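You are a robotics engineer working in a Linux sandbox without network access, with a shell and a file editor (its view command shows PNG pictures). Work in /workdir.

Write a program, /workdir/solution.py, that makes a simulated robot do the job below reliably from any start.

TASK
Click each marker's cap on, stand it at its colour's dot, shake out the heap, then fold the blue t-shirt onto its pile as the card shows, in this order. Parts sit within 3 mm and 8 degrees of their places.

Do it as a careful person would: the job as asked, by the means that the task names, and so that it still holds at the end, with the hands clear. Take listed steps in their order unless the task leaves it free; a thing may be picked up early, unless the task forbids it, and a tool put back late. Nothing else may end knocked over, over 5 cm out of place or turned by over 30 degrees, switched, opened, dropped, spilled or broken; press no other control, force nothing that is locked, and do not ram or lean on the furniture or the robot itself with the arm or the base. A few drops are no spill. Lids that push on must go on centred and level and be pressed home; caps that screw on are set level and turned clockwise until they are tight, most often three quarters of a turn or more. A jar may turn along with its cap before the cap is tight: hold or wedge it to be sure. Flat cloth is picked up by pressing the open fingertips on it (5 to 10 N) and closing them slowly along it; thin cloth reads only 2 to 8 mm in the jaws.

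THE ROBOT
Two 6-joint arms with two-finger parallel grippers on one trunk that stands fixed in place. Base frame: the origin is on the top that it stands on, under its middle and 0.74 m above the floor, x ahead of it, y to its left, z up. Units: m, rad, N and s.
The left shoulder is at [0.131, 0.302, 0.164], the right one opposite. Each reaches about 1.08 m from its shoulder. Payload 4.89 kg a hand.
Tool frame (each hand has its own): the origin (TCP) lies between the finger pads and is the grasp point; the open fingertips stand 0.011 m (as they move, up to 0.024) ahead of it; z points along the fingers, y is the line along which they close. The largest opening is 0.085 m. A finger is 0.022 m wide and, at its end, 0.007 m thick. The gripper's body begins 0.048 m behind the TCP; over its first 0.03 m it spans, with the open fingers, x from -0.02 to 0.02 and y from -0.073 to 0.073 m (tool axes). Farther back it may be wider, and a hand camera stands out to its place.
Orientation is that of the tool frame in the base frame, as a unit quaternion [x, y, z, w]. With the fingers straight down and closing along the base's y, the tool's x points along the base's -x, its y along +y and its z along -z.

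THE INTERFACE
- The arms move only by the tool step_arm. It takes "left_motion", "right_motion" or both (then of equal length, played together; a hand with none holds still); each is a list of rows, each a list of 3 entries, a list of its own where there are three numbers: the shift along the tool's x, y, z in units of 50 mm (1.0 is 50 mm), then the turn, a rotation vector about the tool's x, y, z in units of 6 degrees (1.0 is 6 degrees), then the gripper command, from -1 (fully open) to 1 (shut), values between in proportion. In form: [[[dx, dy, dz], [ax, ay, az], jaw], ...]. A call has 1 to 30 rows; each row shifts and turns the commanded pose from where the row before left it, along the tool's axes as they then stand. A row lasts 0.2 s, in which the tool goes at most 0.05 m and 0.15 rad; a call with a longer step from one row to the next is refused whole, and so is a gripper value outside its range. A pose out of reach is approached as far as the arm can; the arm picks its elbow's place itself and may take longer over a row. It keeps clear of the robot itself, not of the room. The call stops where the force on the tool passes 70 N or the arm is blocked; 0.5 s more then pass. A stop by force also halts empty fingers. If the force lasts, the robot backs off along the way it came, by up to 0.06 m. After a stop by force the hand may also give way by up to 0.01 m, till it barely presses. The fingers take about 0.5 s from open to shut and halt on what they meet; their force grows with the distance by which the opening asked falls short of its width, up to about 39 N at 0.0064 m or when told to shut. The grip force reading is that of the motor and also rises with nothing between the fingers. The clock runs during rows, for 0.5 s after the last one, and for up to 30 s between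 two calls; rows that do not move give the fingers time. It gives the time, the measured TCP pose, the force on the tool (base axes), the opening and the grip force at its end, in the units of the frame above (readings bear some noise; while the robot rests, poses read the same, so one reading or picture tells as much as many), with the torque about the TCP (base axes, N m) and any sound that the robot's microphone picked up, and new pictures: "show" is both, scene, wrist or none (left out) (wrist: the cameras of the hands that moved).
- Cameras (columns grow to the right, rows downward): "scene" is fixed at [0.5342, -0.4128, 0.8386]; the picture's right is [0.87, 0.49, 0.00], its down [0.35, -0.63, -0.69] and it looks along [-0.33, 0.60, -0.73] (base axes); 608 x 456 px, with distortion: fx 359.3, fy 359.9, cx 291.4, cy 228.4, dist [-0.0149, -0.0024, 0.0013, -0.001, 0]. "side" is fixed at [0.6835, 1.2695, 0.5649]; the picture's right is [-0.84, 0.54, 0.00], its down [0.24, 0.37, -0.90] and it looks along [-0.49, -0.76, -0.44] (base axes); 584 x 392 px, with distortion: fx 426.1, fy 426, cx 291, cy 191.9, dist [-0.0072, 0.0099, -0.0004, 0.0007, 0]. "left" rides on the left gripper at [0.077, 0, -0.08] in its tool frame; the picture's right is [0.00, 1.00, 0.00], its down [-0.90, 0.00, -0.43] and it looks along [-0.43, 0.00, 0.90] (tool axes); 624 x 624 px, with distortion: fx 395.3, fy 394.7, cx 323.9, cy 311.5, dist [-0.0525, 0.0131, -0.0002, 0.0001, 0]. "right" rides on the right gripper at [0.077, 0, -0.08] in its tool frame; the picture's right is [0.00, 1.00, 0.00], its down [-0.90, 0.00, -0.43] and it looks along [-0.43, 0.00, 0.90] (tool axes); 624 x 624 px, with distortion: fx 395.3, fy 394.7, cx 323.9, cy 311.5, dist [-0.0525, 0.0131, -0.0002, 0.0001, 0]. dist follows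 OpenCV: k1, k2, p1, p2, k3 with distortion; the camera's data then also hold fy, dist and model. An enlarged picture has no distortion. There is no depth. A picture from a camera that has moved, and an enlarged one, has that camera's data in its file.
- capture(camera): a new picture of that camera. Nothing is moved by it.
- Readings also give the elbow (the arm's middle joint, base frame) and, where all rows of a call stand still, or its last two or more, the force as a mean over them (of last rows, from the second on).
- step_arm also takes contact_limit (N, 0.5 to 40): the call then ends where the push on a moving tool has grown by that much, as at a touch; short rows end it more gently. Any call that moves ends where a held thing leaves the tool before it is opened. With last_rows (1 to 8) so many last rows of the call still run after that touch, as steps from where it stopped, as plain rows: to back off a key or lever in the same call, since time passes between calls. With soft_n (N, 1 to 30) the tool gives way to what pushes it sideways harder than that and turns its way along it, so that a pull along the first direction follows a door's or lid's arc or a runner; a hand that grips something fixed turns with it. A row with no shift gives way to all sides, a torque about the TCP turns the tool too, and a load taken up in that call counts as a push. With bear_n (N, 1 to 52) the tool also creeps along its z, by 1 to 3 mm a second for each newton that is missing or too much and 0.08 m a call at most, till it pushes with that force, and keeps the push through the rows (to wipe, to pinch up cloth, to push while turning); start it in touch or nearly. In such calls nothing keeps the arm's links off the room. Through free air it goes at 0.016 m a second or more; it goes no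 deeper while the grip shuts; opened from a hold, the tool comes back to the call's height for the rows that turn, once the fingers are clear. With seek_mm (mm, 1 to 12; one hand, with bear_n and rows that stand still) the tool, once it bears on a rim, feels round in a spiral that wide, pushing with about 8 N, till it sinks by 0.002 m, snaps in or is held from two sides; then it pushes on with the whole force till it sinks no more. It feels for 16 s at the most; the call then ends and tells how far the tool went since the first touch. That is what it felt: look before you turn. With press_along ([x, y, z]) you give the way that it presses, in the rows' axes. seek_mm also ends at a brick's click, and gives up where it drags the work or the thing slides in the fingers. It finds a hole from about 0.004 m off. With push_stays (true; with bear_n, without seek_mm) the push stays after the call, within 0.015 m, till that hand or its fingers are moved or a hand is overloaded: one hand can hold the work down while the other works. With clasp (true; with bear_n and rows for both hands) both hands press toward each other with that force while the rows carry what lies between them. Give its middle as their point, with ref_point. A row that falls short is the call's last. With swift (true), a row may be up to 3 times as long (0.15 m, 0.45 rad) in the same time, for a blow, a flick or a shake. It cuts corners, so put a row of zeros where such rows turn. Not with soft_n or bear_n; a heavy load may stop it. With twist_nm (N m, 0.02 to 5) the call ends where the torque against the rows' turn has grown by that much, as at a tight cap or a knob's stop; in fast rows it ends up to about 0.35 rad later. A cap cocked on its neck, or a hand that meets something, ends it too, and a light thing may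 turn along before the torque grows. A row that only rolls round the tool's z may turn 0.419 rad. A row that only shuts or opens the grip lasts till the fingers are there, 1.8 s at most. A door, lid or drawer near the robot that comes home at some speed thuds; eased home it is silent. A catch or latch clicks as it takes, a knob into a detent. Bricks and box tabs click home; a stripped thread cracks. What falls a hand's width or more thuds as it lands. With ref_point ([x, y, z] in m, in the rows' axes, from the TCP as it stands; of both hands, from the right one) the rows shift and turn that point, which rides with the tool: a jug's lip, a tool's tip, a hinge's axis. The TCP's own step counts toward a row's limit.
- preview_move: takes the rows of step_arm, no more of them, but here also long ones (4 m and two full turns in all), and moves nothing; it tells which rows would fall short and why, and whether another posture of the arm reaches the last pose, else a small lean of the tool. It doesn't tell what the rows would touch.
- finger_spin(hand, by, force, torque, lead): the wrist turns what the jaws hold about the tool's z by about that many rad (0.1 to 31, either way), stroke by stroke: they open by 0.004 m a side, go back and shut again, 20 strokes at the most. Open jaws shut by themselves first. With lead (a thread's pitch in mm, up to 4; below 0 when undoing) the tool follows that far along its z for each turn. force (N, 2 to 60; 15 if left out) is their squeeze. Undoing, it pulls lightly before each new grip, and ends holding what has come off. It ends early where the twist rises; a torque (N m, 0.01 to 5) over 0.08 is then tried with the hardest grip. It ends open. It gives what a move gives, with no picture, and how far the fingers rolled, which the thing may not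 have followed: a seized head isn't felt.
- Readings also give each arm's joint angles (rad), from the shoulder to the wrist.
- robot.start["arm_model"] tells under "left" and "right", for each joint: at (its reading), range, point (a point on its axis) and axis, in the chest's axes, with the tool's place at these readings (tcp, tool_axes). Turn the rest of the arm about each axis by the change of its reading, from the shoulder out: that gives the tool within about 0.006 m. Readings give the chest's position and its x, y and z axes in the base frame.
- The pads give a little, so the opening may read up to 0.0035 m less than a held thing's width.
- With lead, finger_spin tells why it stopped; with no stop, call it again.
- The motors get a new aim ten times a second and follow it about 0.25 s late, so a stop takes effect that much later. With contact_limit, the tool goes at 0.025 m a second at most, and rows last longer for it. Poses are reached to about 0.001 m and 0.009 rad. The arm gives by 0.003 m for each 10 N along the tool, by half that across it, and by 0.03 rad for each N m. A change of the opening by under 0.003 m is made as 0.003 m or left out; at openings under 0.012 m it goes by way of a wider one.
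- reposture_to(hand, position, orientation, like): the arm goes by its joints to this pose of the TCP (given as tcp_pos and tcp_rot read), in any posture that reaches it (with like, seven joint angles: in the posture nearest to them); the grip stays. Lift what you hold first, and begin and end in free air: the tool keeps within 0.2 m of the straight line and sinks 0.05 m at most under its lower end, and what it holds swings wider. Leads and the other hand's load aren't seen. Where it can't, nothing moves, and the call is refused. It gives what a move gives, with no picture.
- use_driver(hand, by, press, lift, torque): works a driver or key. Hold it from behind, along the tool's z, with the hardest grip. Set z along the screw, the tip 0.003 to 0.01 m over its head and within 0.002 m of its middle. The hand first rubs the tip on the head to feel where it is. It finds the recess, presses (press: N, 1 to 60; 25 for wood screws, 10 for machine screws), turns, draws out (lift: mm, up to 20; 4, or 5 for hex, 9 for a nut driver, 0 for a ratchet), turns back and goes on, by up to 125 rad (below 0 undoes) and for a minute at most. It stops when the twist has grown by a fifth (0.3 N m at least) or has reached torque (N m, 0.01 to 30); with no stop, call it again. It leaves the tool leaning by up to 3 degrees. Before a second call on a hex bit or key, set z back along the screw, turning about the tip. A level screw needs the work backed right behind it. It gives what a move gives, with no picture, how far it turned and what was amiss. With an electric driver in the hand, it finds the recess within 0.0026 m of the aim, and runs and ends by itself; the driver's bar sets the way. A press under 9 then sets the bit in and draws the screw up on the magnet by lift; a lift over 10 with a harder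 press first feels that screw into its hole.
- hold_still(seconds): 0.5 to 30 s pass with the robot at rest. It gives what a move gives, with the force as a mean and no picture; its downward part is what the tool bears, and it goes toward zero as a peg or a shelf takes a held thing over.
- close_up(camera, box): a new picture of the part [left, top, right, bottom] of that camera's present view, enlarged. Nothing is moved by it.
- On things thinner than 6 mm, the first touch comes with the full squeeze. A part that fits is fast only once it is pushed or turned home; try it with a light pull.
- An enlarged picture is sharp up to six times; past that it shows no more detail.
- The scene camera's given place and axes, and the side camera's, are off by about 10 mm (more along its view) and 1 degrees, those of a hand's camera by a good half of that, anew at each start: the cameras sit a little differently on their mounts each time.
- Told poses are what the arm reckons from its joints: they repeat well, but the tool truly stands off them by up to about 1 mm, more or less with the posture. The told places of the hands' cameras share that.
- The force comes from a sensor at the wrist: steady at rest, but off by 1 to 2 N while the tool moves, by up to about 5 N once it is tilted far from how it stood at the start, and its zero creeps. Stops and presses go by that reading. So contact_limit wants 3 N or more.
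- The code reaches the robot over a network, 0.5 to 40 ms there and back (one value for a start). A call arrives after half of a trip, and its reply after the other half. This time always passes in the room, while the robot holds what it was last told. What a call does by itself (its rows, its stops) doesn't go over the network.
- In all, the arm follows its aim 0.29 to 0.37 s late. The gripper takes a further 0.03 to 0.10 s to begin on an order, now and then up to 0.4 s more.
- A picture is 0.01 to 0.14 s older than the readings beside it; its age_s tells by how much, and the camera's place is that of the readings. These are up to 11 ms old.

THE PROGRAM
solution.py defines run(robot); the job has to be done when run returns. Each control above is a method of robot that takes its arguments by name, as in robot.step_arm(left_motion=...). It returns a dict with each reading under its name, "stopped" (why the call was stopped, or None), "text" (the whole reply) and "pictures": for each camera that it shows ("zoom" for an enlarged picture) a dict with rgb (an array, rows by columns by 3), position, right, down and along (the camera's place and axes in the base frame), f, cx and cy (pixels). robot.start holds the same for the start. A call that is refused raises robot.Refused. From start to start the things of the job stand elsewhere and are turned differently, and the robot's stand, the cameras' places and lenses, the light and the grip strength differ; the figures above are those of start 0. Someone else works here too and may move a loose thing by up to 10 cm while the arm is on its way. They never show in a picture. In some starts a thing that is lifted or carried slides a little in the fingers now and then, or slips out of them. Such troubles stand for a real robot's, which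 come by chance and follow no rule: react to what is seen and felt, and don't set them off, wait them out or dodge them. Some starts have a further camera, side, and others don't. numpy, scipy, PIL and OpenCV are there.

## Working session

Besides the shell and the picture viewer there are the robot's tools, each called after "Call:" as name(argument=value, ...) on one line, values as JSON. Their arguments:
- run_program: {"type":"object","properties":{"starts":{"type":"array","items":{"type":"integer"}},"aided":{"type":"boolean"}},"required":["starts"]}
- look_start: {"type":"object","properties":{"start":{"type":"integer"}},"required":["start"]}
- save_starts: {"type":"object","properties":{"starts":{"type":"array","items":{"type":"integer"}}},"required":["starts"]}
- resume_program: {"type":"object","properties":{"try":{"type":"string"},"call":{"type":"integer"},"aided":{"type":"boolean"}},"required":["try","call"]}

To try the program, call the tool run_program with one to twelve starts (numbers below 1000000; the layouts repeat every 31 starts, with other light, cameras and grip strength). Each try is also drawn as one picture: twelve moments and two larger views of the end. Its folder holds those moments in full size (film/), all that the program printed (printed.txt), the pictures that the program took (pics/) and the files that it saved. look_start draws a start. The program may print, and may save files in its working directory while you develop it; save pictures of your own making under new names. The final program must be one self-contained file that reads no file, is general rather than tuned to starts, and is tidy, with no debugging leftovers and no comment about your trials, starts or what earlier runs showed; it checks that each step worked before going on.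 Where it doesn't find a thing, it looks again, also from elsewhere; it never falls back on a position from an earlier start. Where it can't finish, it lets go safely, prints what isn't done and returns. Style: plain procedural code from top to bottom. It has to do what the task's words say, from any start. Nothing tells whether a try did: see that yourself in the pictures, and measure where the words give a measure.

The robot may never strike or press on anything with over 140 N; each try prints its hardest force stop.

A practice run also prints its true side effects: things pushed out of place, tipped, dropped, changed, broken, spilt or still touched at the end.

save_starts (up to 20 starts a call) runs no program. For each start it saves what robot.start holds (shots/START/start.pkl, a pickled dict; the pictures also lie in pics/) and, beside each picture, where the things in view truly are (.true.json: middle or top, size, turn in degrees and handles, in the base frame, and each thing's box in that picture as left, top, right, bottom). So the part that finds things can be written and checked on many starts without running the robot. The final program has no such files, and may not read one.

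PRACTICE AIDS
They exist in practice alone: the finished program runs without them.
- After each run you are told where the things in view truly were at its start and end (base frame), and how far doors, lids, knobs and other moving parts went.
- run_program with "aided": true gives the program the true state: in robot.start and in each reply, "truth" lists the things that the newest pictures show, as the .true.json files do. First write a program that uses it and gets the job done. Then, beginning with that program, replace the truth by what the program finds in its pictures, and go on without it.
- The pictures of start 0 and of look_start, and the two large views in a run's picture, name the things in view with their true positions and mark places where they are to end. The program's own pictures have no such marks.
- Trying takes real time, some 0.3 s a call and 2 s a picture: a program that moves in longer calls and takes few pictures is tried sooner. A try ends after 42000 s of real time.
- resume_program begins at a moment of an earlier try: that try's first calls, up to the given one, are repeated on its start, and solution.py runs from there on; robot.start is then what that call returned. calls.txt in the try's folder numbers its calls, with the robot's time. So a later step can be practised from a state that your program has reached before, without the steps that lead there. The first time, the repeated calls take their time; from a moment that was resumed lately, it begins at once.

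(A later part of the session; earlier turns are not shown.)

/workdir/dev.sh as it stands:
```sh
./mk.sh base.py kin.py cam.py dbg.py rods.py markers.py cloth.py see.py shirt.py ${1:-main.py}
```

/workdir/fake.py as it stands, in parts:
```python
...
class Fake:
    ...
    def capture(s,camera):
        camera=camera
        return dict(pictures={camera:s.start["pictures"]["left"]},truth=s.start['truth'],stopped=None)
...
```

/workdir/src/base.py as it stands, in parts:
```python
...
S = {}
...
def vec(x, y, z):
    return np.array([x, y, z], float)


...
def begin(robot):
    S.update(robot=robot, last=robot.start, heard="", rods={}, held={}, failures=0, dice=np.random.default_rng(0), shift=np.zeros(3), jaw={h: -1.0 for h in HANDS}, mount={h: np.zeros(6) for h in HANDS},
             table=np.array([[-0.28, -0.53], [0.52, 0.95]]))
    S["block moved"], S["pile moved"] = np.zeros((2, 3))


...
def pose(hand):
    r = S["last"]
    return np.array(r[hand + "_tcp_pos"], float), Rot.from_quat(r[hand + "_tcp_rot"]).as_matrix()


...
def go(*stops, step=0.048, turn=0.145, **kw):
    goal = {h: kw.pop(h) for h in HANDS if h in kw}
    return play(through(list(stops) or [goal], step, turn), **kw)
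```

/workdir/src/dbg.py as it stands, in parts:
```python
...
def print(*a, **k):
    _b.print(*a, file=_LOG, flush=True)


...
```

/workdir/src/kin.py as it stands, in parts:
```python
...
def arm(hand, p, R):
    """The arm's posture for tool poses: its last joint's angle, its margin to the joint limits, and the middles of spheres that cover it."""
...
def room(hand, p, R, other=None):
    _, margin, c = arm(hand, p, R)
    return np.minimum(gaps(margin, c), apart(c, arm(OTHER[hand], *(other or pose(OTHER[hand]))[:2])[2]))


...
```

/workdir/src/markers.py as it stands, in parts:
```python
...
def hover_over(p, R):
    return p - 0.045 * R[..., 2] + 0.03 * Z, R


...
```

```bash
cd /workdir && sed -n 1,260p src/markers.py
```

```text
DOTS = vec(0.1475, 0.108, BLOCK_TOP)
PARK = {"left": (vec(0.34, 0.72, 0.32), tool(180, 0)), "right": (vec(0.50, -0.30, 0.30), tool(180, 0))}
ASIDE = (vec(-0.1, 0.9, 0.3), tool(250, 0), OPEN)
SLOPES = [tool(heading, tilt)[:, 2] for tilt in (0, 15, 30, 45, 57) for heading in range(0, 360, 20 if tilt else 360)]


def lookout(hand, target, distance, headings, other=None, tilts=(8, 18, 28, 40, 55, 70)):
    """The steepest pose with room from which the hand's camera sees the target."""
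    for tilt, heading in itertools.product(tilts, headings):
        p, R = aim(target, tool(heading, tilt), distance)
        if room(hand, p, R, other) > 0.015:
            return p, R, OPEN
    raise Stuck("there is no room to look")


def add_view(views, target, distance, heading, tilt):
    """Adds the right hand's view of the target from about this heading and tilt."""
    travel("right", *lookout("right", target, distance, heading + np.array([0, -20, 20, -40]), None, (tilt, tilt + 15)), high=0.12)
    views.append(snap("right"))


def park(hand):
    travel(hand, *PARK[hand], high=0.12)


def step_aside(hand):
    places = {"left": (vec(0.36, 0.58, 0.09), tool(150, 0)), "right": (vec(0.40, -0.30, 0.09) + S["shift"], tool(180, 35))}
    travel(hand, *places[hand], high=0.085)


def grip(hand, width):
    go({hand: (*pose(hand), width)})


def place_room(middle):
    """Sets where the board and the table are, from the middle of the dots."""
    S["shift"] = at(middle - DOTS, 0)
    S["table"] = np.array([[-0.33, -0.63], [0.52, 0.80]]) + S["shift"][:2]


def set_up_cameras():
    """Finds the marker block and measures, from its dots, how both hand cameras sit."""
    park("left")
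    for place in [(0.42, -0.03, 0.40), (0.36, 0.10, 0.34), (0.40, -0.12, 0.34)]:
        travel("right", vec(*place), tool(180, 24))
        views = [snap("right")]
        dots = find_dots(views[0])
        if len(dots) == len(COLOURS):
            break
    else:
        raise Stuck("the marker block's dots aren't found")
    middle = on_level(views[0], list(dots.values()), BLOCK_TOP).mean(0)
    place_room(middle)
    for hand, turn, start in (("right", 1, 180), ("left", -1, 155)):
        for heading, tilt, distance, across in [(0, 12, 0.30, 0), (0, 45, 0.22, 0), (-55, 30, 0.21, 0.15), (5, 28, 0.24, -0.3)]:
            p, R = aim(middle, tool(start + turn * heading, tilt), distance, across, 0.1)
            if room(hand, p, R) > 0.005:
                travel(hand, p, R)
                views.append(snap(hand))
        park(hand)
    if fit_mounts(views) > 1.5:
        raise Stuck("the views of the dots don't agree")
    place_room(dots_middle())


def dots_middle():
    return np.mean(list(S["dots"].values()), axis=0)


def along_block():
    ordered = sorted(S["dots"].values(), key=lambda p: p[1])
    return unit(at(ordered[-1] - ordered[0], 0))


def hole_of(colour):
    return at(S["dots"][colour] + 0.0283 * np.cross(Z, along_block()), BLOCK_TOP)


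def find_block():
    """Measures anew where the dots are, from two near views that agree."""
    target, found = dots_middle(), []
    for heading, tilt, distance in [(180, 12, 0.30), (180, 45, 0.22), (150, 30, 0.22), (180, 30, 0.38), (200, 35, 0.24), (170, 25, 0.24)]:
        views = []
        dots = find_dots(views[0]) if attempt(add_view, views, target, distance, heading, tilt) else {}
        if len(dots) == len(COLOURS):
            found.append(on_level(views[0], [dots[c] for c in COLOURS], BLOCK_TOP))
            target = found[-1].mean(0)
        if len(found) > 1 and np.abs(found[-1] - found[-2]).max() < 0.003:
            print("block", (np.mean(found[-2:], axis=0) - list(S["dots"].values()))[[0, 3], :2].ravel() * 1000, np.abs(found[-1] - found[-2]).max())  #D
            S["dots"] = dict(zip(COLOURS, np.mean(found[-2:], axis=0)))
            S["block moved"] = at(dots_middle() - DOTS - S["shift"], 0)
            return carry_standing()
    raise Stuck("the marker block's dots aren't found")


def slide_block(moved):
    """Slides the block by its near end till it stands so far from where it was at first."""
    for _ in range(3):
        if np.linalg.norm(moved - S["block moved"]) < 0.006:
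            return
        along = along_block()
        R = tool(math.atan2(along[1], along[0]) / DEG + 180, -35)
        p = dots_middle() - 0.072 * along + 0.0205 * np.cross(Z, along) - 0.024 * Z - 0.008 * R[:, 2]
        travel("right", p - 0.06 * R[:, 2], R, OPEN, high=0.10)
        if not go(right=(p, R), step=0.01, contact_limit=5)["stopped"]:
            grip("right", 0.064)
            go(right=(p + moved - S["block moved"], R), step=0.005, contact_limit=12)
            say("slid")  #D
            grip("right", OPEN)
        go(right=(pose("right")[0] - 0.07 * R[:, 2], R))
        S["dots"] = {c: spot + at(pose("right")[0] + 0.07 * R[:, 2] - p, 0) for c, spot in S["dots"].items()}
        carry_standing()
        find_block()
    raise Stuck("the marker block doesn't slide")


def standing_rod(colour):
    return {"colour": colour, "kind": "standing", "length": LENGTHS["capped"], "centre": at(hole_of(colour), 0.088), "axis": Z}


def carry_standing():
    S["rods"].update({(colour, kind): standing_rod(colour) for colour, kind in S["rods"] if kind == "standing"})


def clear_the_shoulder():
    """Slides the block away if the left shoulder would sweep through markers that stand in it."""
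    x, y, _ = max(map(hole_of, COLOURS), key=lambda p: p[1]) - ARM_BASE * [1, -1, 1]
    slide_block(S["block moved"] - max(0, y + math.sqrt(max(0.252 ** 2 - x ** 2, 0))) * vec(-0.1, 1, 0))


def known(colour):
    kinds = {kind for c, kind in S["rods"] if c == colour}
    return bool(kinds & {"capped", "standing"}) or kinds == {"cap", "marker"}


def survey():
    """Looks over the board, then farther and from more sides, till every marker and cap is found."""
    ways = [(0.33, -0.10, 0.36, 180, 22), (0.15, -0.12, 0.33, 180, 10), (0.30, -0.12, 0.30, 215, 38), (0.15, -0.12, 0.30, 140, 35),
            (0.05, -0.04, 0.30, 140, 12), (0.05, -0.04, 0.34, 200, 30), (0.05, -0.17, 0.30, 190, 30), (0.05, -0.02, 0.30, 100, 25),
            (0.30, -0.28, 0.35, 200, 15), (0.30, -0.28, 0.35, 150, 40), (0.35, 0.15, 0.35, 140, 15), (0.35, 0.15, 0.35, 190, 40),
            (0.20, 0.08, 0.33, 90, 8), (0.12, 0.18, 0.38, 130, 20), (-0.12, -0.12, 0.42, 170, 35), (-0.12, 0.0, 0.42, 130, 30)]
    views, standing = [], {key: rod for key, rod in S["rods"].items() if rod["kind"] == "standing"}
    park("left")
    for k, (x, y, *way) in enumerate(ways):
        attempt(add_view, views, vec(x, y, 0.02) + S["shift"], *(way + S["dice"].normal(size=3) * [0.01, 6, 3]))
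        if k >= 3 and k % 2:
            S["rods"] = standing | find_rods(views, [c for c in COLOURS if (c, "standing") not in standing])
            if all(map(known, COLOURS)):
                break
    keep("survey", views)  #D
    print("survey", len(views), *[f"\n   {key} {r['centre']} {r['axis']} {r.get('miss', 0):.4f} {r.get('level')}" for key, r in S["rods"].items()])  #D


def hover_over(p, R):
    return p - 0.045 * R[..., 2] + 0.03 * Z, R


def grasps(rod, hand, spots, slopes, slant=0.85, lengthwise=False):
    """Ways to take the rod at these spots along it, with the fingers along each slope, the best first: (place, axes, opening)."""
    found, size = [], rod["length"] if lengthwise else 0.0185
    for z, spot, side in itertools.product([z for z in slopes if abs(z @ rod["axis"]) < slant], spots, (1, -1)):
        across = unit(np.cross(z, rod["axis"]))
        R = frame(z - (z @ rod["axis"]) * rod["axis"], side * rod["axis"]) if lengthwise else frame(z, side * across)
        point, sine = rod["centre"] + spot * (across if lengthwise else rod["axis"]), abs(R[:, 2] @ rod["axis"])
        p = point - 0.017 * R[:, 2]
        free = room(hand, *stacked([(p, R), (p + 0.015 * Z, R), hover_over(p, R)])).min()
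        for depth, gap in itertools.product((0.0078, 0.0068, 0.004, 0.002)[:2 + 2 * lengthwise] if free > 0.006 else (), (0.008, 0.003)):
            p = point - (tip_ahead(size) - 0.0036 - (depth - 0.0036 - 0.0074 * sine) / math.sqrt(1 - sine ** 2)) * R[:, 2]
            if min(clutter(*hand_balls(p, R, w), but=[(rod["colour"], rod["kind"])]) for w in (size, size + 2 * gap)) > 0.001:
                merit = min(free, 0.03) / 3 + depth + 0.7 * gap - 0.008 * R[2, 2] - (0.3 + 0.4 * lengthwise) * abs(spot - spots[0])
                found.append((merit + 0.002 * S["failures"] * S["dice"].random(), p, R, size + 2 * gap))
                break
    return [way[1:] for way in sorted(found, key=lambda way: -way[0])]


def in_tool(rod, p, R):
    """The rod as it sits between the fingers of a tool at this pose."""
    return dict(rod, centre=R.T @ (rod["centre"] - p) * [1, 0, 1], axis=R.T @ rod["axis"])


def holding(held, centre, axis, roll=0.0):
    """The tool pose that gives the held rod this middle and axis, with the fingers rolled by so much from their steepest."""
    mine = frame(held["axis"], Z if abs(held["axis"][2]) < 0.99 else X)
    R = spin(axis, roll * DEG) @ frame(axis, -Z if abs(axis[2]) < 0.99 else X) @ mine.T
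    return centre - R @ held["centre"], R


def check_hold(*hands):
    if any(opening(hand) < 0.01 for hand in hands):
        raise Stuck("a cap or marker isn't in the fingers")


def pick(hand, rod, p, R, width):
    """Looks at the rod once more from just above, takes it and lifts it."""
    travel(hand, *hover_over(p, R), max(width, 0.04), high=0.10)
    views = [snap(hand)]
    seen = refit(views[0], rod) or (rod if "miss" in rod and S["failures"] % 2 else None)
    if seen is None:
        keep("lost", views)  #D
        raise Stuck("a cap or marker is no longer where it was")
    turn = spin(Z, math.atan2(np.cross(rod["axis"], seen["axis"])[2], rod["axis"] @ seen["axis"]))
    p, R = seen["centre"] + turn @ (p - rod["centre"]), turn @ R
    print("pick", hand, rod["colour"], rod["kind"], "moved", seen["centre"] - rod["centre"], "z", R[:, 2], "x", R[:, 0], width, S["last"]["time"])  #D
    go({hand: (p - 0.03 * R[:, 2], R, width), "rows": 3})
    if go({hand: (p, R), "step": 0.005}, contact_limit=5)["stopped"] and np.linalg.norm(pose(hand)[0] - p) > 0.003:
        go({hand: hover_over(p, R)})
        raise Stuck("the fingers met something on their way down")
    grip(hand, 0.0)
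    p, R = pose(hand)
    S["held"][hand] = in_tool(seen, p, R) | {"from": seen["centre"]}
    del S["rods"][rod["colour"], rod["kind"]]
    go({hand: (p + 0.015 * Z, R), "step": 0.008}, {hand: hover_over(p, R)})
    say("lifted")  #D
    check_hold(hand)


def lay_down(hand):
    """Puts the held rod down flat where there is room: a marker in the row of markers, a cap between that and the robot."""
    held, best = S["held"][hand], (-np.inf,)
    if held["kind"] == "cap":
        spots = itertools.product((0.15, 0.19, 0.23), (-0.16, -0.13, -0.10, -0.07), range(0, 360, 45))
    else:
        spots = itertools.product(np.linspace(0.175, 0.45, 41), [held["length"] / 2 - 0.19], [90])
    for x, y, angle in spots:
        rod = {key: held[key] for key in ("colour", "kind", "length")} | {"centre": vec(x, y, 0.0192) + S["shift"], "axis": flat(angle * DEG), "level": True}
        p, R = holding(held, rod["centre"], rod["axis"])
        centres = np.linspace(ends(rod)[0], ends(rod)[1] + 0.03 * rod["axis"] * (rod["kind"] == "marker"), 8)
        if min(clutter(centres + 0.004 * Z, np.full(8, 0.0095)), clutter(*hand_balls(p + 0.003 * Z, R, opening(hand) + 0.012))) > 0:
            wide = min([np.linalg.norm(r["centre"] - centres, axis=1).min() for r in S["rods"].values()] + [0.055])
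            free = min(room(hand, p, R), room(hand, at(hover_over(p, R)[0], 0.11), R))
            merit = wide + min(free, 0.03) + min(np.linalg.norm((rod["centre"] - ARM_BASE)[:2]), 0.31) / 2 - 0.05 * abs(x + S["shift"][0] - held["from"][0])
            if free > 0.008:
                best = max(best, (merit + 0.005 * S["failures"] * S["dice"].random(), p, R, rod), key=lambda b: b[0])
    if len(best) == 1:
        raise Stuck("there is no room to put a thing down")
    _, p, R, rod = best
    travel(hand, p + 0.025 * Z, R, high=0.085)
    go({hand: (p - 0.002 * Z, R), "step": 0.004}, contact_limit=3)
    print("laid", rod["centre"], rod["axis"], pose(hand)[0] - p)  #D
    grip(hand, opening(hand) + 0.014)
    del S["held"][hand]
    S["rods"][rod["colour"], rod["kind"]] = dict(rod, centre=at(rod["centre"], 0.018))
    go({hand: (pose(hand)[0] - 0.03 * R[:, 2], R)}, {hand: (at(hover_over(p, R)[0], 0.11), R)})
    step_aside(hand)


def shifts_of(rod):
    """The shifts along and across the rod that nothing blocks, each with the space that it would gain."""
    but, along, body = [(rod["colour"], rod["kind"])], unit(at(rod["axis"], 0)), np.linspace(*ends(rod), 8)
    for shift in np.outer([0.07, -0.07], along).tolist() + np.outer([0.018, -0.018], np.cross(Z, along)).tolist():
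        places = np.linspace(body, body + shift, 8)
        beside, above = clutter(places + 0.002 * Z, 0.004, but), clutter(places[:, :, None] + 0.02 * Z, 0, but).mean(1)
        if beside.min() > min(beside[0], 0) - 0.001 and places[-1, :, 0].max() < max(body[:, 0].max(), S["table"][1, 0] - 0.05):
            yield np.array(shift), above[-1] - above[0]


def make_room(rod):
    """Presses on a rod that the fingers can't get around, or on one that lies against it, and draws it to where there is more space."""
```

```bash
cd /workdir && sed -n 260,500p src/markers.py; ls runs/084_start273/pics | grep png | tail -32 | tr '\n' ' '; sed -n 150,186p runs/084_start273/calls.txt | tr '\n' ';'
```

```text
    """Presses on a rod that the fingers can't get around, or on one that lies against it, and draws it to where there is more space."""
    best, body = (-np.inf,), np.linspace(*ends(rod), 12)
    near = {key: r for key, r in S["rods"].items() if r["kind"] != "standing" and apart(np.linspace(*ends(r), 12), body, 0.033) < 0}
    for key, shift, gain in [(key, *found) for key in near for found in shifts_of(near[key])]:
        for heading, tilt in itertools.product(range(0, 360, 15), range(-50, 51, 10)):
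            R, axis = tool(heading, tilt), near[key]["axis"]
            p = fingers_at(near[key]["centre"] - 0.11 * (shift @ axis) * axis + RADIUS * Z, R)
            poses = stacked([hover_over(p, R), (p, R), (p + shift / 2, R), (p + shift, R), hover_over(p + shift, R)])
            free = min(room("right", *poses).min(), clutter(*hand_balls(*poses, 0.0), but=list(near)).min() + 0.008, 0.025)
            merit = free + 2 * gain + 0.1 * np.linalg.norm(shift) - 0.0001 * abs(tilt) * max(abs(R[:, 1] @ axis), 1 - abs(unit(shift) @ axis))
            if free > 0.008:
                best = max(best, (merit + 0.003 * S["dice"].random(), key, p, R, shift), key=lambda b: b[0])
    if len(best) == 1:
        raise Stuck(f"the {rod['colour']} {rod['kind']} can't be reached")
    _, key, p, R, shift = best
    print("drag", key, best[0], R[:, 2], R[:, 1], shift)  #D
    S["drag"] = key, shift  #D
    travel("right", *hover_over(p, R), 0.0, high=0.10)
    go(right=(p + 0.012 * Z, R))
    go(right=(p + 0.001 * Z, R), step=0.004)
    del S["rods"][key]
    go({"right": pose("right"), "rows": 3}, {"right": (pose("right")[0] + shift, R), "step": 0.004}, bear_n=4)
    say("dragged")  #D
    go({"right": (pose("right")[0] + 0.008 * Z, R), "step": 0.003}, {"right": hover_over(*pose("right"))})


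def move_into_the_open(rod):
    """Puts a rod that lies awkwardly where it is easier to take."""
    for hand, lengthwise in itertools.product(("right", "left"), (False, True)):
        if not lengthwise:
            ways = grasps(rod, hand, (0, 0.007, -0.007, 0.014, -0.014), SLOPES)
        elif rod["kind"] == "cap" and rod["axis"][2] == 0:
            slopes = [spin(rod["axis"], tilt * DEG) @ -Z for tilt in range(-50, 51, 5)]
            ways = grasps(rod, hand, np.array([0, 5, -5, 8, -8, 11, -11, 13, -13]) / 1000, slopes, lengthwise=True)
        if ways:
            pick(hand, rod, *ways[0])
            return lay_down(hand)
    make_room(rod)


def meeting(cap, marker):
    """How the left hand brings the marker and the right one the cap together: the room that they have, the marker's way and the two poses."""
    joint, best = vec(0.34, -0.11, 0.085) + S["shift"], (-np.inf,)
    for heading, mine, theirs in itertools.product(range(150, 391, 30), (-45, -25, 0, 25, 45), (-45, -25, 0, 25, 45)):
        way = flat(heading * DEG)
        a, b = holding(marker, joint - 0.05 * way, way, mine), holding(cap, joint + 0.021 * way, -way, theirs)
        free = min(room("left", *a, b), room("right", *b, a), 0.04) - 0.0001 * (abs(mine) + abs(theirs))
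        if free > best[0]:
            (c, r), (d, s) = hand_balls(*a, 0.03), hand_balls(*b, 0.04)
            free = min(free, apart(c, d, r[:, None] + s), 3 * clutter(c, r), 3 * clutter(d, s), 2 * room("left", *a),
                       *(room("right", b[0] + back, b[1], a) for back in (0.06 * way, -0.04 * b[1][:, 2])))
            best = max(best, (free, way, a, b), key=lambda m: m[0])
    print("meeting", best[0], best[1], best[2][1][:, 2], best[3][1][:, 2])  #D
    if best[0] < 0.002:
        raise Stuck("the hands have no room to meet")
    return best[1:]


def mouth_side(cap):
    """1 if the held cap's axis points to its mouth, else -1: the end that faces the camera is either a plain disc or a ring."""
    v, (p, R) = snap("right"), pose("right")
    centre, axis = p + R @ cap["centre"], R @ cap["axis"]
    side = 1 if axis @ (v["place"] - centre) > 0 else -1
    keep("mouth", [dict(v, centre=centre, axis=side * axis)])  #D
    for beyond in np.linspace(0.017, 0.025, 9):
        end = centre + side * axis * beyond
        disc = sample(v, np.vstack([ring(end, axis, r) for r in (0.002, 0.004, 0.0055, 0.007)]))
        past = sample(v, ring(end + side * axis * 0.003, axis, RADIUS))
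        if tinted(disc, cap["colour"]).mean() > 0.95 and tinted(past, cap["colour"]).mean() < 0.7 and np.log(disc.max(1) + 6).std() < 0.06:
            print("mouth away")  #D
            return -side
    print("mouth near")  #D
    return side


def feel_for_hole(way, push, wide):
    call("step_arm", right_motion=[[[0, 0, 0], [0, 0, 0], 1.0]] * 3, bear_n=push, seek_mm=wide, press_along=(pose("right")[1].T @ way).tolist())


def push_together():
    """Puts the held cap over the held marker's tip and pushes till it clicks. False if the tip meets the cap's closed end."""
    way, a, (p, R) = meeting(S["held"]["right"], S["held"]["left"])

    def short():
        return (pose("right")[0] - p - pose("left")[0] + a[0]) @ way

    travel("left", *a, high=0.085)
    p = p + V.get("off", 0) * unit(np.cross(way, S["dice"].normal(size=3)))  #D
    travel("right", p + 0.048 * way, R, high=0.085)
    S["heard"], before = "", 1
    for limit in (30, 40, 50, 50):
        go(right=(pose("right")[0] - (short() + 0.004) * way, R), step=0.004, contact_limit=4)
        print("short by", round(short(), 4), force("right") @ way)  #D
        for step in np.linspace(0.002, 0.004, 10):
            if "snap" not in S["heard"] and abs(short()) < 0.009 and force("right") @ way < limit:
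                go(right=(pose("right")[0] - step * way, R))
        check_hold(*HANDS)
        print("heard", S["heard"], round(force("right") @ way), round(short(), 4))  #D
        if "snap" in S["heard"]:
            return True
        if abs(short()) > max(before - 0.003, 0.009):
            break
        before = short()
        feel_for_hole(-way, 8, 3)
        print("felt", round(short(), 4), (pose("right")[0] - p - short() * way) * 1000, S["last"]["time"])  #D
    say("no click")  #D
    go({"right": (pose("right")[0] + 0.02 * way, R), "step": 0.006}, {"right": (p + 0.06 * way, R), "step": 0.012})
    step_aside("right")
    return False


def cap_grasps(colour):
    cap = S["rods"][colour, "cap"]
    return grasps(cap, "right", (0, 0.006, -0.006), SLOPES, 0.4) * cap["level"]


def click_cap(colour):
    """Takes the cap in the right hand and the marker in the left, clicks them together and lays the marker back."""
    step_aside("right")
    for_cap, cap, marker = cap_grasps(colour), S["rods"].pop((colour, "cap")), S["rods"][colour, "marker"]
    for_marker = grasps(marker, "left", (-0.018,), SLOPES[:19], 0.3) * marker["level"]
    S["rods"][colour, "cap"] = cap
    for rod, ways in [(cap, for_cap), (marker, for_marker)]:
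        if not ways:
            return move_into_the_open(rod)
    pick("right", cap, *for_cap[0])
    S["held"]["right"]["axis"] *= mouth_side(S["held"]["right"])
    step_aside("right")
    pick("left", marker, *for_marker[0])
    if not push_together():
        S["held"]["right"]["axis"] *= -1
        if not push_together():
            raise Stuck(f"the {colour} cap doesn't click on")
    held = S["held"]["left"]
    S["held"] = {"left": dict(held, kind="capped", length=LENGTHS["capped"], centre=held["centre"] + 0.021 * held["axis"])}
    grip("right", 0.035)
    p, R = pose("right")
    go(right=(p - 0.04 * R[:, 2], R))
    step_aside("right")
    lay_down("left")


def stands(colour):
    """Whether a picture shows the marker, with its cap, upright in its hole."""
    for heading, tilt in [(180, 50), (160, 60), (200, 45)]:
        views = []
        if attempt(add_view, views, at(hole_of(colour), 0.10), 0.26, heading, tilt):
            share = tinted(sample(views[0], hole_of(colour) + np.linspace(0.005, 0.105, 40)[:, None] * Z), colour).mean()
            print("stands", colour, share, *[(t["centre"], t.get("tilt")) for t in views[0].get("truth") or [] if t["name"] in (colour + " marker", "marker block")], hole_of(colour))  #D
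            if share > 0.75:
                return True
    return False


def stand(colour):
    """Takes the capped marker aslant, turns it upright and lowers it into the hole at its dot."""
    travel("left", *ASIDE, high=0.12)
    clear_the_shoulder()
    rod, hole, front, best = S["rods"][colour, "capped"], hole_of(colour), np.cross(along_block(), Z), (0.005,)
    slopes = [unit(-Z - math.tan(tilt * DEG) * rod["axis"]) for tilt in (10, 20, 30)]
    for rank, way in enumerate(grasps(rod, "right", (0.015, 0.0), slopes) * rod["level"]):
        for roll in range(0, 360, 15):
            q, Q = holding(in_tool(rod, *way[:2]), standing_rod(colour)["centre"], Z, roll)
            poses = stacked([(q, Q), (q + 0.06 * Z, Q), (q + 0.07 * Z + 0.13 * front, Q), (q + 0.05 * front, Q)])
            free = min(room("right", *poses).min(), 3 * clutter(*hand_balls(*poses, 0.028)).min(), 0.03)
            best = max(best, (free - 0.02 * (1 + unit(at(Q[:, 2], 0)) @ front) - 0.0003 * rank, way, roll), key=lambda b: b[0])
    if len(best) == 1:
        return move_into_the_open(rod)
    print("stand", colour, best[0], best[2])  #D
    pick("right", rod, *best[1])
    p, R = holding(S["held"]["right"], hole + rod["length"] / 2 * Z, Z, best[2])
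    travel("right", at(pose("right")[0], 0.17), pose("right")[1])
    travel("right", p + 0.04 * Z + 0.13 * front, R)
    v = snap("right")
    keep("carry", [v])  #D
    moves = [np.linalg.norm(on_level(v, pixel, BLOCK_TOP) - S["dots"][c]) for c, pixel in find_dots(v).items()]
    print("dots", np.array(moves))  #D
    if moves and np.median(moves) > 0.0045 + 0.001 * S["failures"]:
        raise Stuck("the marker block has been moved")
    go({"right": (p + 0.025 * Z, R)}, {"right": (p + 0.012 * Z, R), "step": 0.01})
    for limit, wide in [(4, 0), (7, 0), (5, 3), (5, 6)]:
        if wide:
            feel_for_hole(-Z, 5, wide)
        go(right=(at(pose("right")[0], p[2] - 0.045), R), step=0.004, contact_limit=limit)
        check_hold("right")
        print("sunk", p - pose("right")[0], force("right"))  #D
        if pose("right")[0][2] < p[2] - 0.024:
            break
    else:
        go({"right": (at(pose("right")[0], p[2] + 0.04), R), "step": 0.01}, {"right": (p + 0.04 * Z + 0.13 * front, R)})
        raise Stuck(f"the {colour} marker doesn't go into its hole")
    grip("right", 0.028)
    del S["held"]["right"]
    q = pose("right")[0] - 0.04 * unit(at(R[:, 2], 0))
    go({"right": (q, R), "step": 0.015}, {"right": (at(q + 0.05 * front, 0.17), R)})
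    S["rods"][colour, "standing"] = standing_rod(colour)
    if wide:
        find_block()
    if not stands(colour):
        del S["rods"][colour, "standing"]
        raise Stuck(f"the {colour} marker doesn't stand in its hole")


def put_rods_down():
    """Lays down whatever the hands still hold, and looks anew where everything is."""
    for _ in range(4):
        for hand in ("right", "left"):
            if hand not in S["held"] or opening(hand) < 0.01:
                S["held"].pop(hand, None)
                attempt(grip, hand, max(0.035, opening(hand)))
            attempt(step_aside, hand)
        if all([attempt(lay_down, hand) for hand in list(S["held"])]):
            survey()
            return find_block()
    raise Stuck("a cap or marker can't be put down")


def loose_markers():
    return [colour for colour in COLOURS if (colour, "standing") not in S["rods"]]


def place_markers():
    """Caps all markers, then stands them up. A colour with which that fails waits till the others have had their turn."""
    failures = dict.fromkeys(COLOURS, 0)
    for _ in range(60):
        if not loose_markers() or max(failures.values()) > 11 or S["held"]:
            return
        if not all(map(known, COLOURS)):
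            survey()
        failures = {c: count + 3 * (not known(c)) for c, count in failures.items()}
        bare = [c for c in loose_markers() if (c, "capped") not in S["rods"]]
        if bare:
            order = sorted(filter(known, bare), key=lambda c: (not cap_grasps(c), -S["rods"][c, "cap"]["centre"][0]))
        else:
            order = sorted(loose_markers(), key=lambda c: -S["dots"][c][1])
        if order:
            colour = min(order, key=lambda c: failures[c] // 3)
            S["failures"] = failures[colour]
            if not attempt(click_cap if bare else stand, colour):
                attempt(put_rods_down)
            failures[colour] = (failures[colour] + 1) * ((colour, "capped" if bare else "standing") not in S["rods"])
109_right.png 115_right.png 119_left.png 143_right.png 149_right.png 152_left.png 187_right.png 189_right.png 191_right.png 193_right.png 197_right.png 208_right.png 210_right.png 212_right.png 214_right.png 216_right.png 218_right.png 222_right.png 233_right.png 235_right.png 237_right.png 239_right.png 241_right.png 243_right.png 247_right.png 258_right.png 260_right.png 262_right.png 264_right.png 266_right.png 268_right.png 272_right.png 150 282.7 s step_arm;151 287.6 s step_arm;152 289.2 s step_arm;153 291.3 s step_arm;154 295.1 s step_arm;155 295.1 s capture;156 297.7 s step_arm;157 297.7 s capture;158 299.8 s step_arm;159 299.8 s capture;160 302.4 s step_arm;161 302.4 s capture;162 307.1 s step_arm;163 310.4 s step_arm;164 310.4 s capture;165 312.7 s step_arm;166 314.9 s step_arm;167 316.0 s step_arm;168 316.8 s step_arm;169 318.7 s step_arm;170 319.6 s step_arm;171 321.5 s step_arm;172 323.7 s step_arm;173 325.8 s step_arm;174 325.8 s capture;175 327.5 s step_arm;176 327.5 s capture;177 329.6 s step_arm;178 329.6 s capture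;179 333.3 s step_arm;180 333.3 s capture;181 337.8 s step_arm;182 337.8 s capture;183 339.9 s step_arm;184 339.9 s capture;185 343.1 s step_arm;186 350.1 s step_arm;
```

```bash
cd /workdir && cat > sheet.py <<'EOF'
import sys,cv2,numpy as np,glob,json,os
dr=glob.glob('runs/'+sys.argv[1])[0]
files=sorted(glob.glob(dr+'/pics/*.png'),key=lambda f:int(os.path.basename(f).split('_')[0]))
sel=[]
for a in sys.argv[2:]:
    if ':' in a:
        lo,hi=a.split(':'); sel+=files[int(lo):(int(hi) if hi else None)]
    elif '..' in a:
        lo,hi=map(int,a.split('..')); sel+=[f for f in files if lo<=int(os.path.basename(f).split('_')[0])<=hi]
    else: sel+=[f for f in files if int(os.path.basename(f).split('_')[0])==int(a)]
W=int(os.environ.get('W',400)); n=int(os.environ.get('N',4))
ims=[]
for f in sel:
    im=cv2.resize(cv2.imread(f),(W,W),interpolation=cv2.INTER_AREA)
    cv2.putText(im,os.path.basename(f)[:-4],(3,14),0,0.5,(0,255,255),1); ims.append(im)
ims+=[np.zeros_like(ims[0])]*(-len(ims)%n)
cv2.imwrite('tmp/a.png',np.vstack([np.hstack(ims[i:i+n]) for i in range(0,len(ims),n)]))
EOF
python sheet.py 084_start273 187 189 197 210 222 247 260 272; cat runs/084_start273/pics/272_right.json; for k in 197 222 247; do cat runs/084_start273/pics/${k}_right.json; done
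```

```text
{"position": [0.2099, -0.2147, 0.1155], "right": [0.9206, -0.3904, 0.0095], "down": [-0.1999, -0.4502, 0.8703], "along": [-0.3355, -0.8031, -0.4925], "f": 395.3, "cx": 323.9, "cy": 311.5, "fy": 394.7, "dist": [-0.0525, 0.0131, -0.0002, 0.0001, 0], "model": "radial", "age_s": 0.1}{"position": [0.2534, -0.3655, 0.1877], "right": [0.386, 0.9197, -0.0712], "down": [0.7773, -0.3658, -0.512], "along": [-0.497, 0.1423, -0.856], "f": 395.3, "cx": 323.9, "cy": 311.5, "fy": 394.7, "dist": [-0.0525, 0.0131, -0.0002, 0.0001, 0], "model": "radial", "age_s": 0.123}{"position": [0.2117, -0.2117, 0.1193], "right": [0.9197, -0.3926, 0.0041], "down": [-0.1975, -0.4539, 0.8689], "along": [-0.3393, -0.7999, -0.4949], "f": 395.3, "cx": 323.9, "cy": 311.5, "fy": 394.7, "dist": [-0.0525, 0.0131, -0.0002, 0.0001, 0], "model": "radial", "age_s": 0.115}{"position": [0.165, -0.3269, 0.2066], "right": [-0.9221, 0.3869, -0.0057], "down": [0.3822, 0.9084, -0.1695], "along": [-0.0604, -0.1585, -0.9855], "f": 395.3, "cx": 323.9, "cy": 311.5, "fy": 394.7, "dist": [-0.0525, 0.0131, -0.0002, 0.0001, 0], "model": "radial", "age_s": 0.109}
```

View /workdir/tmp/a.png

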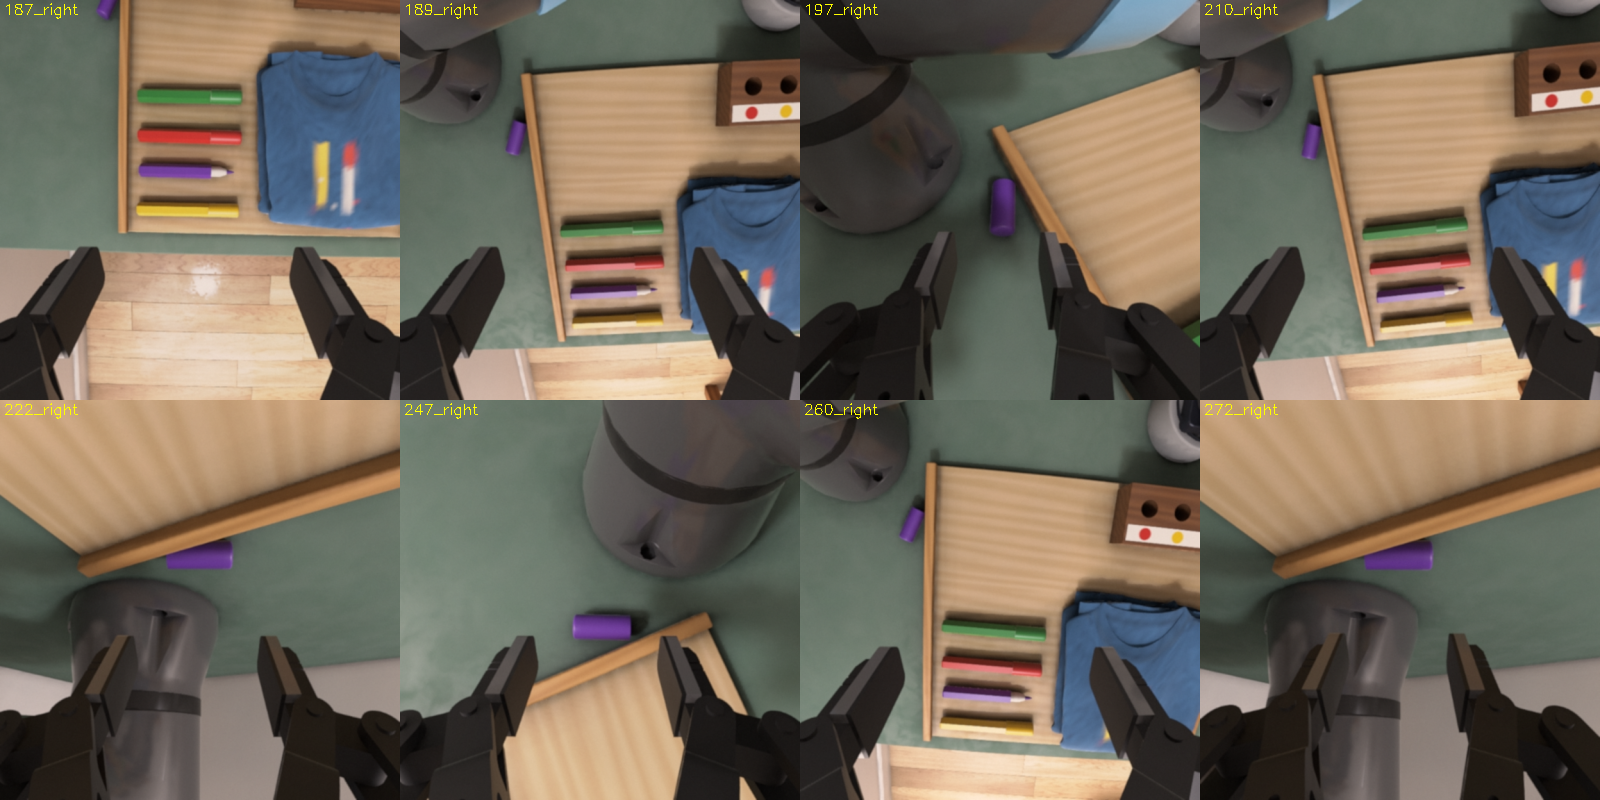

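```bash
cd /workdir && grep -l "" runs/*_start{25,56,87,118,149,180,211,242}/log.txt 2>/dev/null; grep -h -A3 "purple cap\|drag" runs/*_start{25,56,87,118,149,180,211,242}/log.txt 2>/dev/null | grep "pick\|drag (\|STUCK" | cut -c1-200; cat > src/q2.py <<'EOF'


def run(robot):
    begin(robot)
    print(robot.start["text"])
    S["shift"] = vec(0, -0.1, 0)
    S["table"] = np.array([[-0.33, -0.63], [0.52, 0.80]]) + S["shift"][:2]
    S["jaw"]["right"] = 1.0
    p, R = pose("right")
    print(p, R, room("right", p, R), arm("right", p, R)[:2])
    for name, d in [("up", 0.015 * Z), ("back", -0.03 * R[:, 2]), ("x", 0.02 * X), ("y", 0.02 * Y), ("far up", 0.1 * Z), ("far back", -0.15 * R[:, 2])]:
        r = robot.preview_move(right_motion=[[(R.T @ d / 0.05).tolist(), [0, 0, 0], 1.0]])
        print(name, r["text"][:600])
    try:
        go({"right": (p + 0.015 * Z, R), "step": 0.008}, {"right": hover_over(p, R)})
    except Stuck as e:
        print(e)
    print(S["last"]["text"])
    p, R = pose("right")
    print(p, room("right", p, R))
    for name, d in [("up", 0.015 * Z), ("back", -0.03 * R[:, 2]), ("x", 0.02 * X), ("y", 0.02 * Y), ("down", -0.008 * Z), ("far up", 0.1 * Z), ("far back", -0.15 * R[:, 2])]:
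        r = robot.preview_move(right_motion=[[(R.T @ d / 0.05).tolist(), [0, 0, 0], 1.0]])
        print(name, r["text"][:600])
    robot.capture(camera="scene")
    robot.capture(camera="side")
EOF
./dev.sh q2.py
```

```text
runs/008_start25/log.txt
runs/069_start25/log.txt
runs/070_start25/log.txt
runs/071_start25/log.txt
runs/072_start25/log.txt
runs/073_start25/log.txt
runs/014_start56/log.txt
drag ('purple', 'cap') 0.0531372800704695 [-0.166 -0.621 -0.766] [ 0.966 -0.259  0.   ] [ 0.853 -0.521 -0.   ]
drag ('purple', 'cap') 0.051322005492659056 [-0.663 -0.383 -0.643] [-0.5    0.866  0.   ] [ 0.874 -0.485 -0.   ]
STUCK the purple cap can't be reached ['click_cap', 'move_into_the_open', 'drag_out'] 321.4
STUCK the purple cap can't be reached ['click_cap', 'move_into_the_open', 'drag_out'] 353.6
STUCK the purple cap can't be reached ['click_cap', 'move_into_the_open', 'drag_out'] 387.2
STUCK the purple cap can't be reached ['click_cap', 'move_into_the_open', 'drag_out'] 418.4
STUCK the purple cap can't be reached ['click_cap', 'move_into_the_open', 'drag_out'] 449.5
STUCK the purple cap can't be reached ['click_cap', 'move_into_the_open', 'drag_out'] 481.4
pick right purple cap moved [0. 0. 0.] z [-0.262 -0.426 -0.866] x [ 0.453  0.738 -0.5  ] 0.048 249.1
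STUCK an arm fell short of its goal ['click_cap', 'move_into_the_open', 'pick', 'go', 'play'] 255.5
STUCK the right arm finds no free way ['step_aside', 'travel'] 255.5
pick right purple cap moved [0. 0. 0.] z [-0.3   -0.489 -0.819] x [ 0.429  0.698 -0.574] 0.048 275.7
STUCK an arm fell short of its goal ['click_cap', 'move_into_the_open', 'pick', 'go', 'play'] 282.1
pick right purple cap moved [0. 0. 0.] z [ 0.243 -0.089 -0.966] x [0.97  0.015 0.243] 0.0345 327.7
pick right purple cap moved [0.001 0.001 0.   ] z [ 0.  0. -1.] x [-0.707  0.707  0.   ] 0.0345 353.7
pick right purple capped moved [ 0.    -0.003  0.   ] z [ 0.002 -0.342 -0.94 ] x [-0.006  0.94  -0.342] 0.0345 419.8
STUCK the purple cap can't be reached
```

Call:
resume_program(try="084_start273", call=236, aided=true)

```text
start 273: the program ran to its end; ended at 434 s after 16 calls; force stops 0; side effects: marker purple cap is still touched; picture: runs/085_start273/film.png
truly, at the start (base frame, m): red marker middle [0.34, -0.221, 0.017], turned 104.0 degrees; yellow marker middle [0.45, -0.221, 0.017], turned 104.0 degrees; green marker middle [0.285, -0.221, 0.017], turned 104.0 degrees; purple marker middle [0.395, -0.221, 0.017], turned 104.0 degrees; red marker cap middle [0.175, -0.143, 0.019], turned -168.0 degrees; yellow marker cap middle [0.111, -0.16, 0.019], turned 159.0 degrees; green marker cap middle [0.244, -0.24, 0.019], turned -137.0 degrees; purple marker cap middle [0.155, -0.34, 0.009], turned -123.0 degrees; blue t-shirt middle [0.058, 0.838, -0.005], its own corners (two of the hem, then the upper outer ends) [[0.047, 0.758, -0.038], [0.035, 0.835, -0.039], [0.157, 0.846, -0.039], [-0.02, 0.783, -0.037]], the middle of its top edge [0.117, 0.925, -0.038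], 18% lying open; folded blue t-shirt middle [0.35, -0.019, 0.04], turned 91.0 degrees; folded blue t-shirt middle [0.342, -0.024, 0.019], turned 89.0 degrees; class board middle [0.285, -0.102, 0.011], turned 90.0 degrees; marker block middle [0.127, 0.008, 0.029], turned 90.0 degrees
truly, at the end (base frame, m): red marker middle [0.347, -0.223, 0.018], turned -18.0 degrees; yellow marker middle [0.449, -0.224, 0.018], turned -106.0 degrees; green marker middle [0.292, -0.224, 0.018], turned -90.0 degrees; purple marker middle [0.395, -0.221, 0.017], turned 103.0 degrees; red marker cap middle [0.347, -0.168, 0.018], turned 180.0 degrees; yellow marker cap middle [0.449, -0.169, 0.018], turned 1.0 degrees; green marker cap middle [0.292, -0.169, 0.019], turned 180.0 degrees; purple marker cap middle [0.16, -0.337, 0.017], turned 66.0 degrees; blue t-shirt middle [0.058, 0.838, -0.005], its own corners (two of the hem, then the upper outer ends) [[0.047, 0.758, -0.038], [0.035, 0.835, -0.039], [0.157, 0.846, -0.039], [-0.02, 0.783, -0.037]], the middle of its top edge [0.117, 0.925, -0.038], 18% lying open; class board middle [0.285, -0.102, 0.011], turned 90.0 degrees; marker block middle [0.127, 0.008, 0.029], turned 90.0 degrees; folded blue t-shirt middle [0.342, -0.024, 0.019], turned 89.0 degrees; folded blue t-shirt middle [0.35, -0.019, 0.04], turned 91.0 degrees
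```

```bash
cd /workdir && cat runs/085_start273/log.txt | cut -c1-700; for r in 069 070 071 072 073; do echo == $r; grep "purple cap\|drag (\|STUCK\|RESULT\|purple', 'cap'" runs/${r}_start25/log.txt | cut -c1-170 | head -14; done
```

```text
time: 432.7
left_tcp_pos: [0.3387, 0.7185, 0.3209]
left_tcp_rot: [-0.001, 1.0, 0.004, 0.003]
left_contact_force: [0.3, 0.1, 0.1]
left_mean force: [0.27, 0.09, 0.2]
left_wrist_torque: [-0.01, 0.04, 0.0]
left_gripper_width: 0.0365
left_grip_force: 0.0
left_joint angles: [-1.155, -0.257, 0.0, 1.862, 1.613, 1.569, -1.154]
left_elbow: [0.0231, 0.3179, 0.5749]
right_tcp_pos: [0.1591, -0.3388, 0.0272]
right_tcp_rot: [0.798, 0.521, -0.251, 0.167]
right_contact_force: [-0.2, 0.6, -0.1]
right_mean force: [-0.18, 0.81, -0.06]
right_wrist_torque: [-0.03, -0.06, 0.06]
right_gripper_width: 0.042
right_grip_force: 33.6
right_joint angles: [0.394, -0.278, 0.0, 2.731, 1.988, 1.984, 2.478]
right_elbow: [-0.0501, -0.4579, 0.5729]
right joints allow a turn about the tool's z of: [0.524, -0.175]
chest position: [-0.0003, -0.0001, 0.1639]
chest axes: [[1.0, 0.0, 0.0], [0.0, 1.0, 0.0], [0.0, 0.0, 1.0]]
[ 0.159 -0.339  0.027] [[ 0.331  0.916 -0.227]
 [ 0.748 -0.401 -0.529]
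 [-0.575  0.005 -0.818]] 0.005118109570817486 (np.float64(2.4781009439980375), array(0.071))
up right hand would fall short: row 1 (row 1: the arm would meet the robot's body; short by 0.007 m and 0.0 rad; no clear posture reaches the last pose from here)
back every row is in reach
x every row is in reach
y every row is in reach
far up right hand would fall short: row 1 (row 1: the arm would meet the robot's body; short by 0.092 m and 0.0 rad; another posture of the arm reaches the last pose)
far back every row is in reach
   ## step_arm right hand out of reach, approached as far as the arm can: row 2 (row 2: the arm would meet the robot's body; short by 0.007 m and 0.0 rad) [[0.339, 0.719, 0.321, -0.001, 1.0, 0.004, 0.003], [0.159, -0.339, 0.035, 0.798, 0.521, -0.251, 0.167]]
an arm fell short of its goal
time: 433.8
left_tcp_pos: [0.3386, 0.7186, 0.3208]
left_tcp_rot: [-0.001, 1.0, 0.004, 0.003]
left_contact_force: [0.1, -0.1, 0.0]
left_wrist_torque: [0.02, 0.01, -0.02]
left_gripper_width: 0.0365
left_grip_force: 0.0
left_joint angles: [-1.155, -0.257, 0.0, 1.862, 1.613, 1.569, -1.154]
left_elbow: [0.0231, 0.3179, 0.5749]
right_tcp_pos: [0.1586, -0.339, 0.0349]
right_tcp_rot: [0.798, 0.521, -0.251, 0.167]
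right_contact_force: [-0.3, 0.2, -0.8]
right_wrist_torque: [-0.05, -0.02, 0.02]
right_gripper_width: 0.042
right_grip_force: 34.2
right_joint angles: [0.394, -0.314, 0.0, 2.719, 1.939, 1.984, 2.478]
right_elbow: [-0.0639, -0.464, 0.568]
right hand out of reach, approached as far as the arm can: row 2 (row 2: the arm would meet the robot's body; short by 0.007 m and 0.0 rad)
right joints allow a turn about the tool's z of: [0.524, 0.0]
chest position: [-0.0003, -0.0001, 0.1639]
chest axes: [[1.0, 0.0, 0.0], [0.0, 1.0, 0.0], [0.0, 0.0, 1.0]]
[ 0.159 -0.339  0.035] 0.004604702107720127
up right hand would fall short: row 1 (row 1: the arm would meet the robot's body; short by 0.015 m and 0.0 rad; no clear posture reaches the last pose from here)
back right hand would fall short: row 1 (row 1: the arm would meet the robot's body; short by 0.024 m and 0.0 rad; another posture of the arm reaches the last pose)
x every row is in reach
y every row is in reach
down every row is in reach
far up right hand would fall short: row 1 (row 1: the arm would meet the robot's body; short by 0.1 m and 0.0 rad; another posture of the arm reaches the last pose)
far back right hand would fall short: row 1 (row 1: the arm would meet the robot's body; short by 0.144 m and 0.0 rad; another posture of the arm reaches the last pose)
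== 069
STUCK the shirt doesn't lie flat ['job', 'fold_shirt', 'lay_open']
== 070
== 071
   ('purple', 'cap') [ 0.155 -0.339  0.009] [-0.853  0.521  0.   ] 0.0004 True
drag ('purple', 'cap') 0.0531372800704695 [-0.166 -0.621 -0.766] [ 0.966 -0.259  0.   ] [ 0.853 -0.521 -0.   ]
   ('purple', 'cap') [ 0.152 -0.338  0.009] [-0.874  0.485  0.   ] 0.0004 True
drag ('purple', 'cap') 0.051322005492659056 [-0.663 -0.383 -0.643] [-0.5    0.866  0.   ] [ 0.874 -0.485 -0.   ]
   ('purple', 'cap') [ 0.13  -0.366  0.009] [-0.772  0.636  0.   ] 0.0005 True
STUCK the purple cap can't be reached ['click_cap', 'move_into_the_open', 'drag_out'] 321.4
   ('purple', 'cap') [ 0.13  -0.366  0.009] [-0.77   0.638  0.   ] 0.0005 True
STUCK the purple cap can't be reached ['click_cap', 'move_into_the_open', 'drag_out'] 353.6
   ('purple', 'cap') [ 0.13  -0.365  0.009] [-0.765  0.645  0.   ] 0.0004 True
STUCK the purple cap can't be reached ['click_cap', 'move_into_the_open', 'drag_out'] 387.2
   ('purple', 'cap') [ 0.13  -0.366  0.009] [-0.758  0.652  0.   ] 0.0005 True
STUCK the purple cap can't be reached ['click_cap', 'move_into_the_open', 'drag_out'] 418.4
   ('purple', 'cap') [ 0.13  -0.366  0.009] [-0.763  0.646  0.   ] 0.0006 True
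STUCK the purple cap can't be reached ['click_cap', 'move_into_the_open', 'drag_out'] 449.5
== 072
   ('purple', 'cap') [ 0.155 -0.339  0.009] [-0.853  0.522  0.   ] 0.0006 True
STUCK a cap or marker isn't in the fingers ['click_cap', 'pick', 'check_hold'] 60.3
   ('purple', 'cap') [ 0.155 -0.339  0.009] [-0.852  0.523  0.   ] 0.0005 True
pick right purple cap moved [0. 0. 0.] z [-0.262 -0.426 -0.866] x [ 0.453  0.738 -0.5  ] 0.048 249.1
STUCK an arm fell short of its goal ['click_cap', 'move_into_the_open', 'pick', 'go', 'play'] 255.5
STUCK the right arm finds no free way ['step_aside', 'travel'] 255.5
STUCK the right arm finds no free way ['lay_down', 'travel'] 260.3
STUCK the right arm finds no free way ['lay_down', 'travel'] 260.3
STUCK the right arm finds no free way ['lay_down', 'travel'] 260.3
STUCK a cap or marker can't be put down ['put_rods_down'] 260.3
STUCK the right arm finds no free way ['add_view', 'travel'] 269.7
STUCK the right arm finds no free way ['add_view', 'travel'] 269.7
STUCK the right arm finds no free way ['add_view', 'travel'] 269.7
STUCK the right arm finds no free way ['add_view', 'travel'] 269.7
== 073
   ('purple', 'cap') [ 0.154 -0.339  0.009] [-0.852  0.523  0.   ] 0.0007 True
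pick right purple cap moved [0. 0. 0.] z [-0.3   -0.489 -0.819] x [ 0.429  0.698 -0.574] 0.048 275.7
STUCK an arm fell short of its goal ['click_cap', 'move_into_the_open', 'pick', 'go', 'play'] 282.1
STUCK an arm fell short of its goal ['step_aside', 'travel', 'play'] 283.1
   ('purple', 'cap') [ 0.228 -0.164  0.018] [-1.     0.007  0.   ] 0.0005 True 
pick right purple cap moved [0. 0. 0.] z [ 0.243 -0.089 -0.966] x [0.97  0.015 0.243] 0.0345 327.7
pick right purple cap moved [0.001 0.001 0.   ] z [ 0.  0. -1.] x [-0.707  0.707  0.   ] 0.0345 353.7
pick right purple capped moved [ 0.    -0.003  0.   ] z [ 0.002 -0.342 -0.94 ] x [-0.006  0.94  -0.342] 0.0345 419.8
STUCK the shirt isn't folded ['fold_shirt'] 863.3
RESULT [] False 882.0
```

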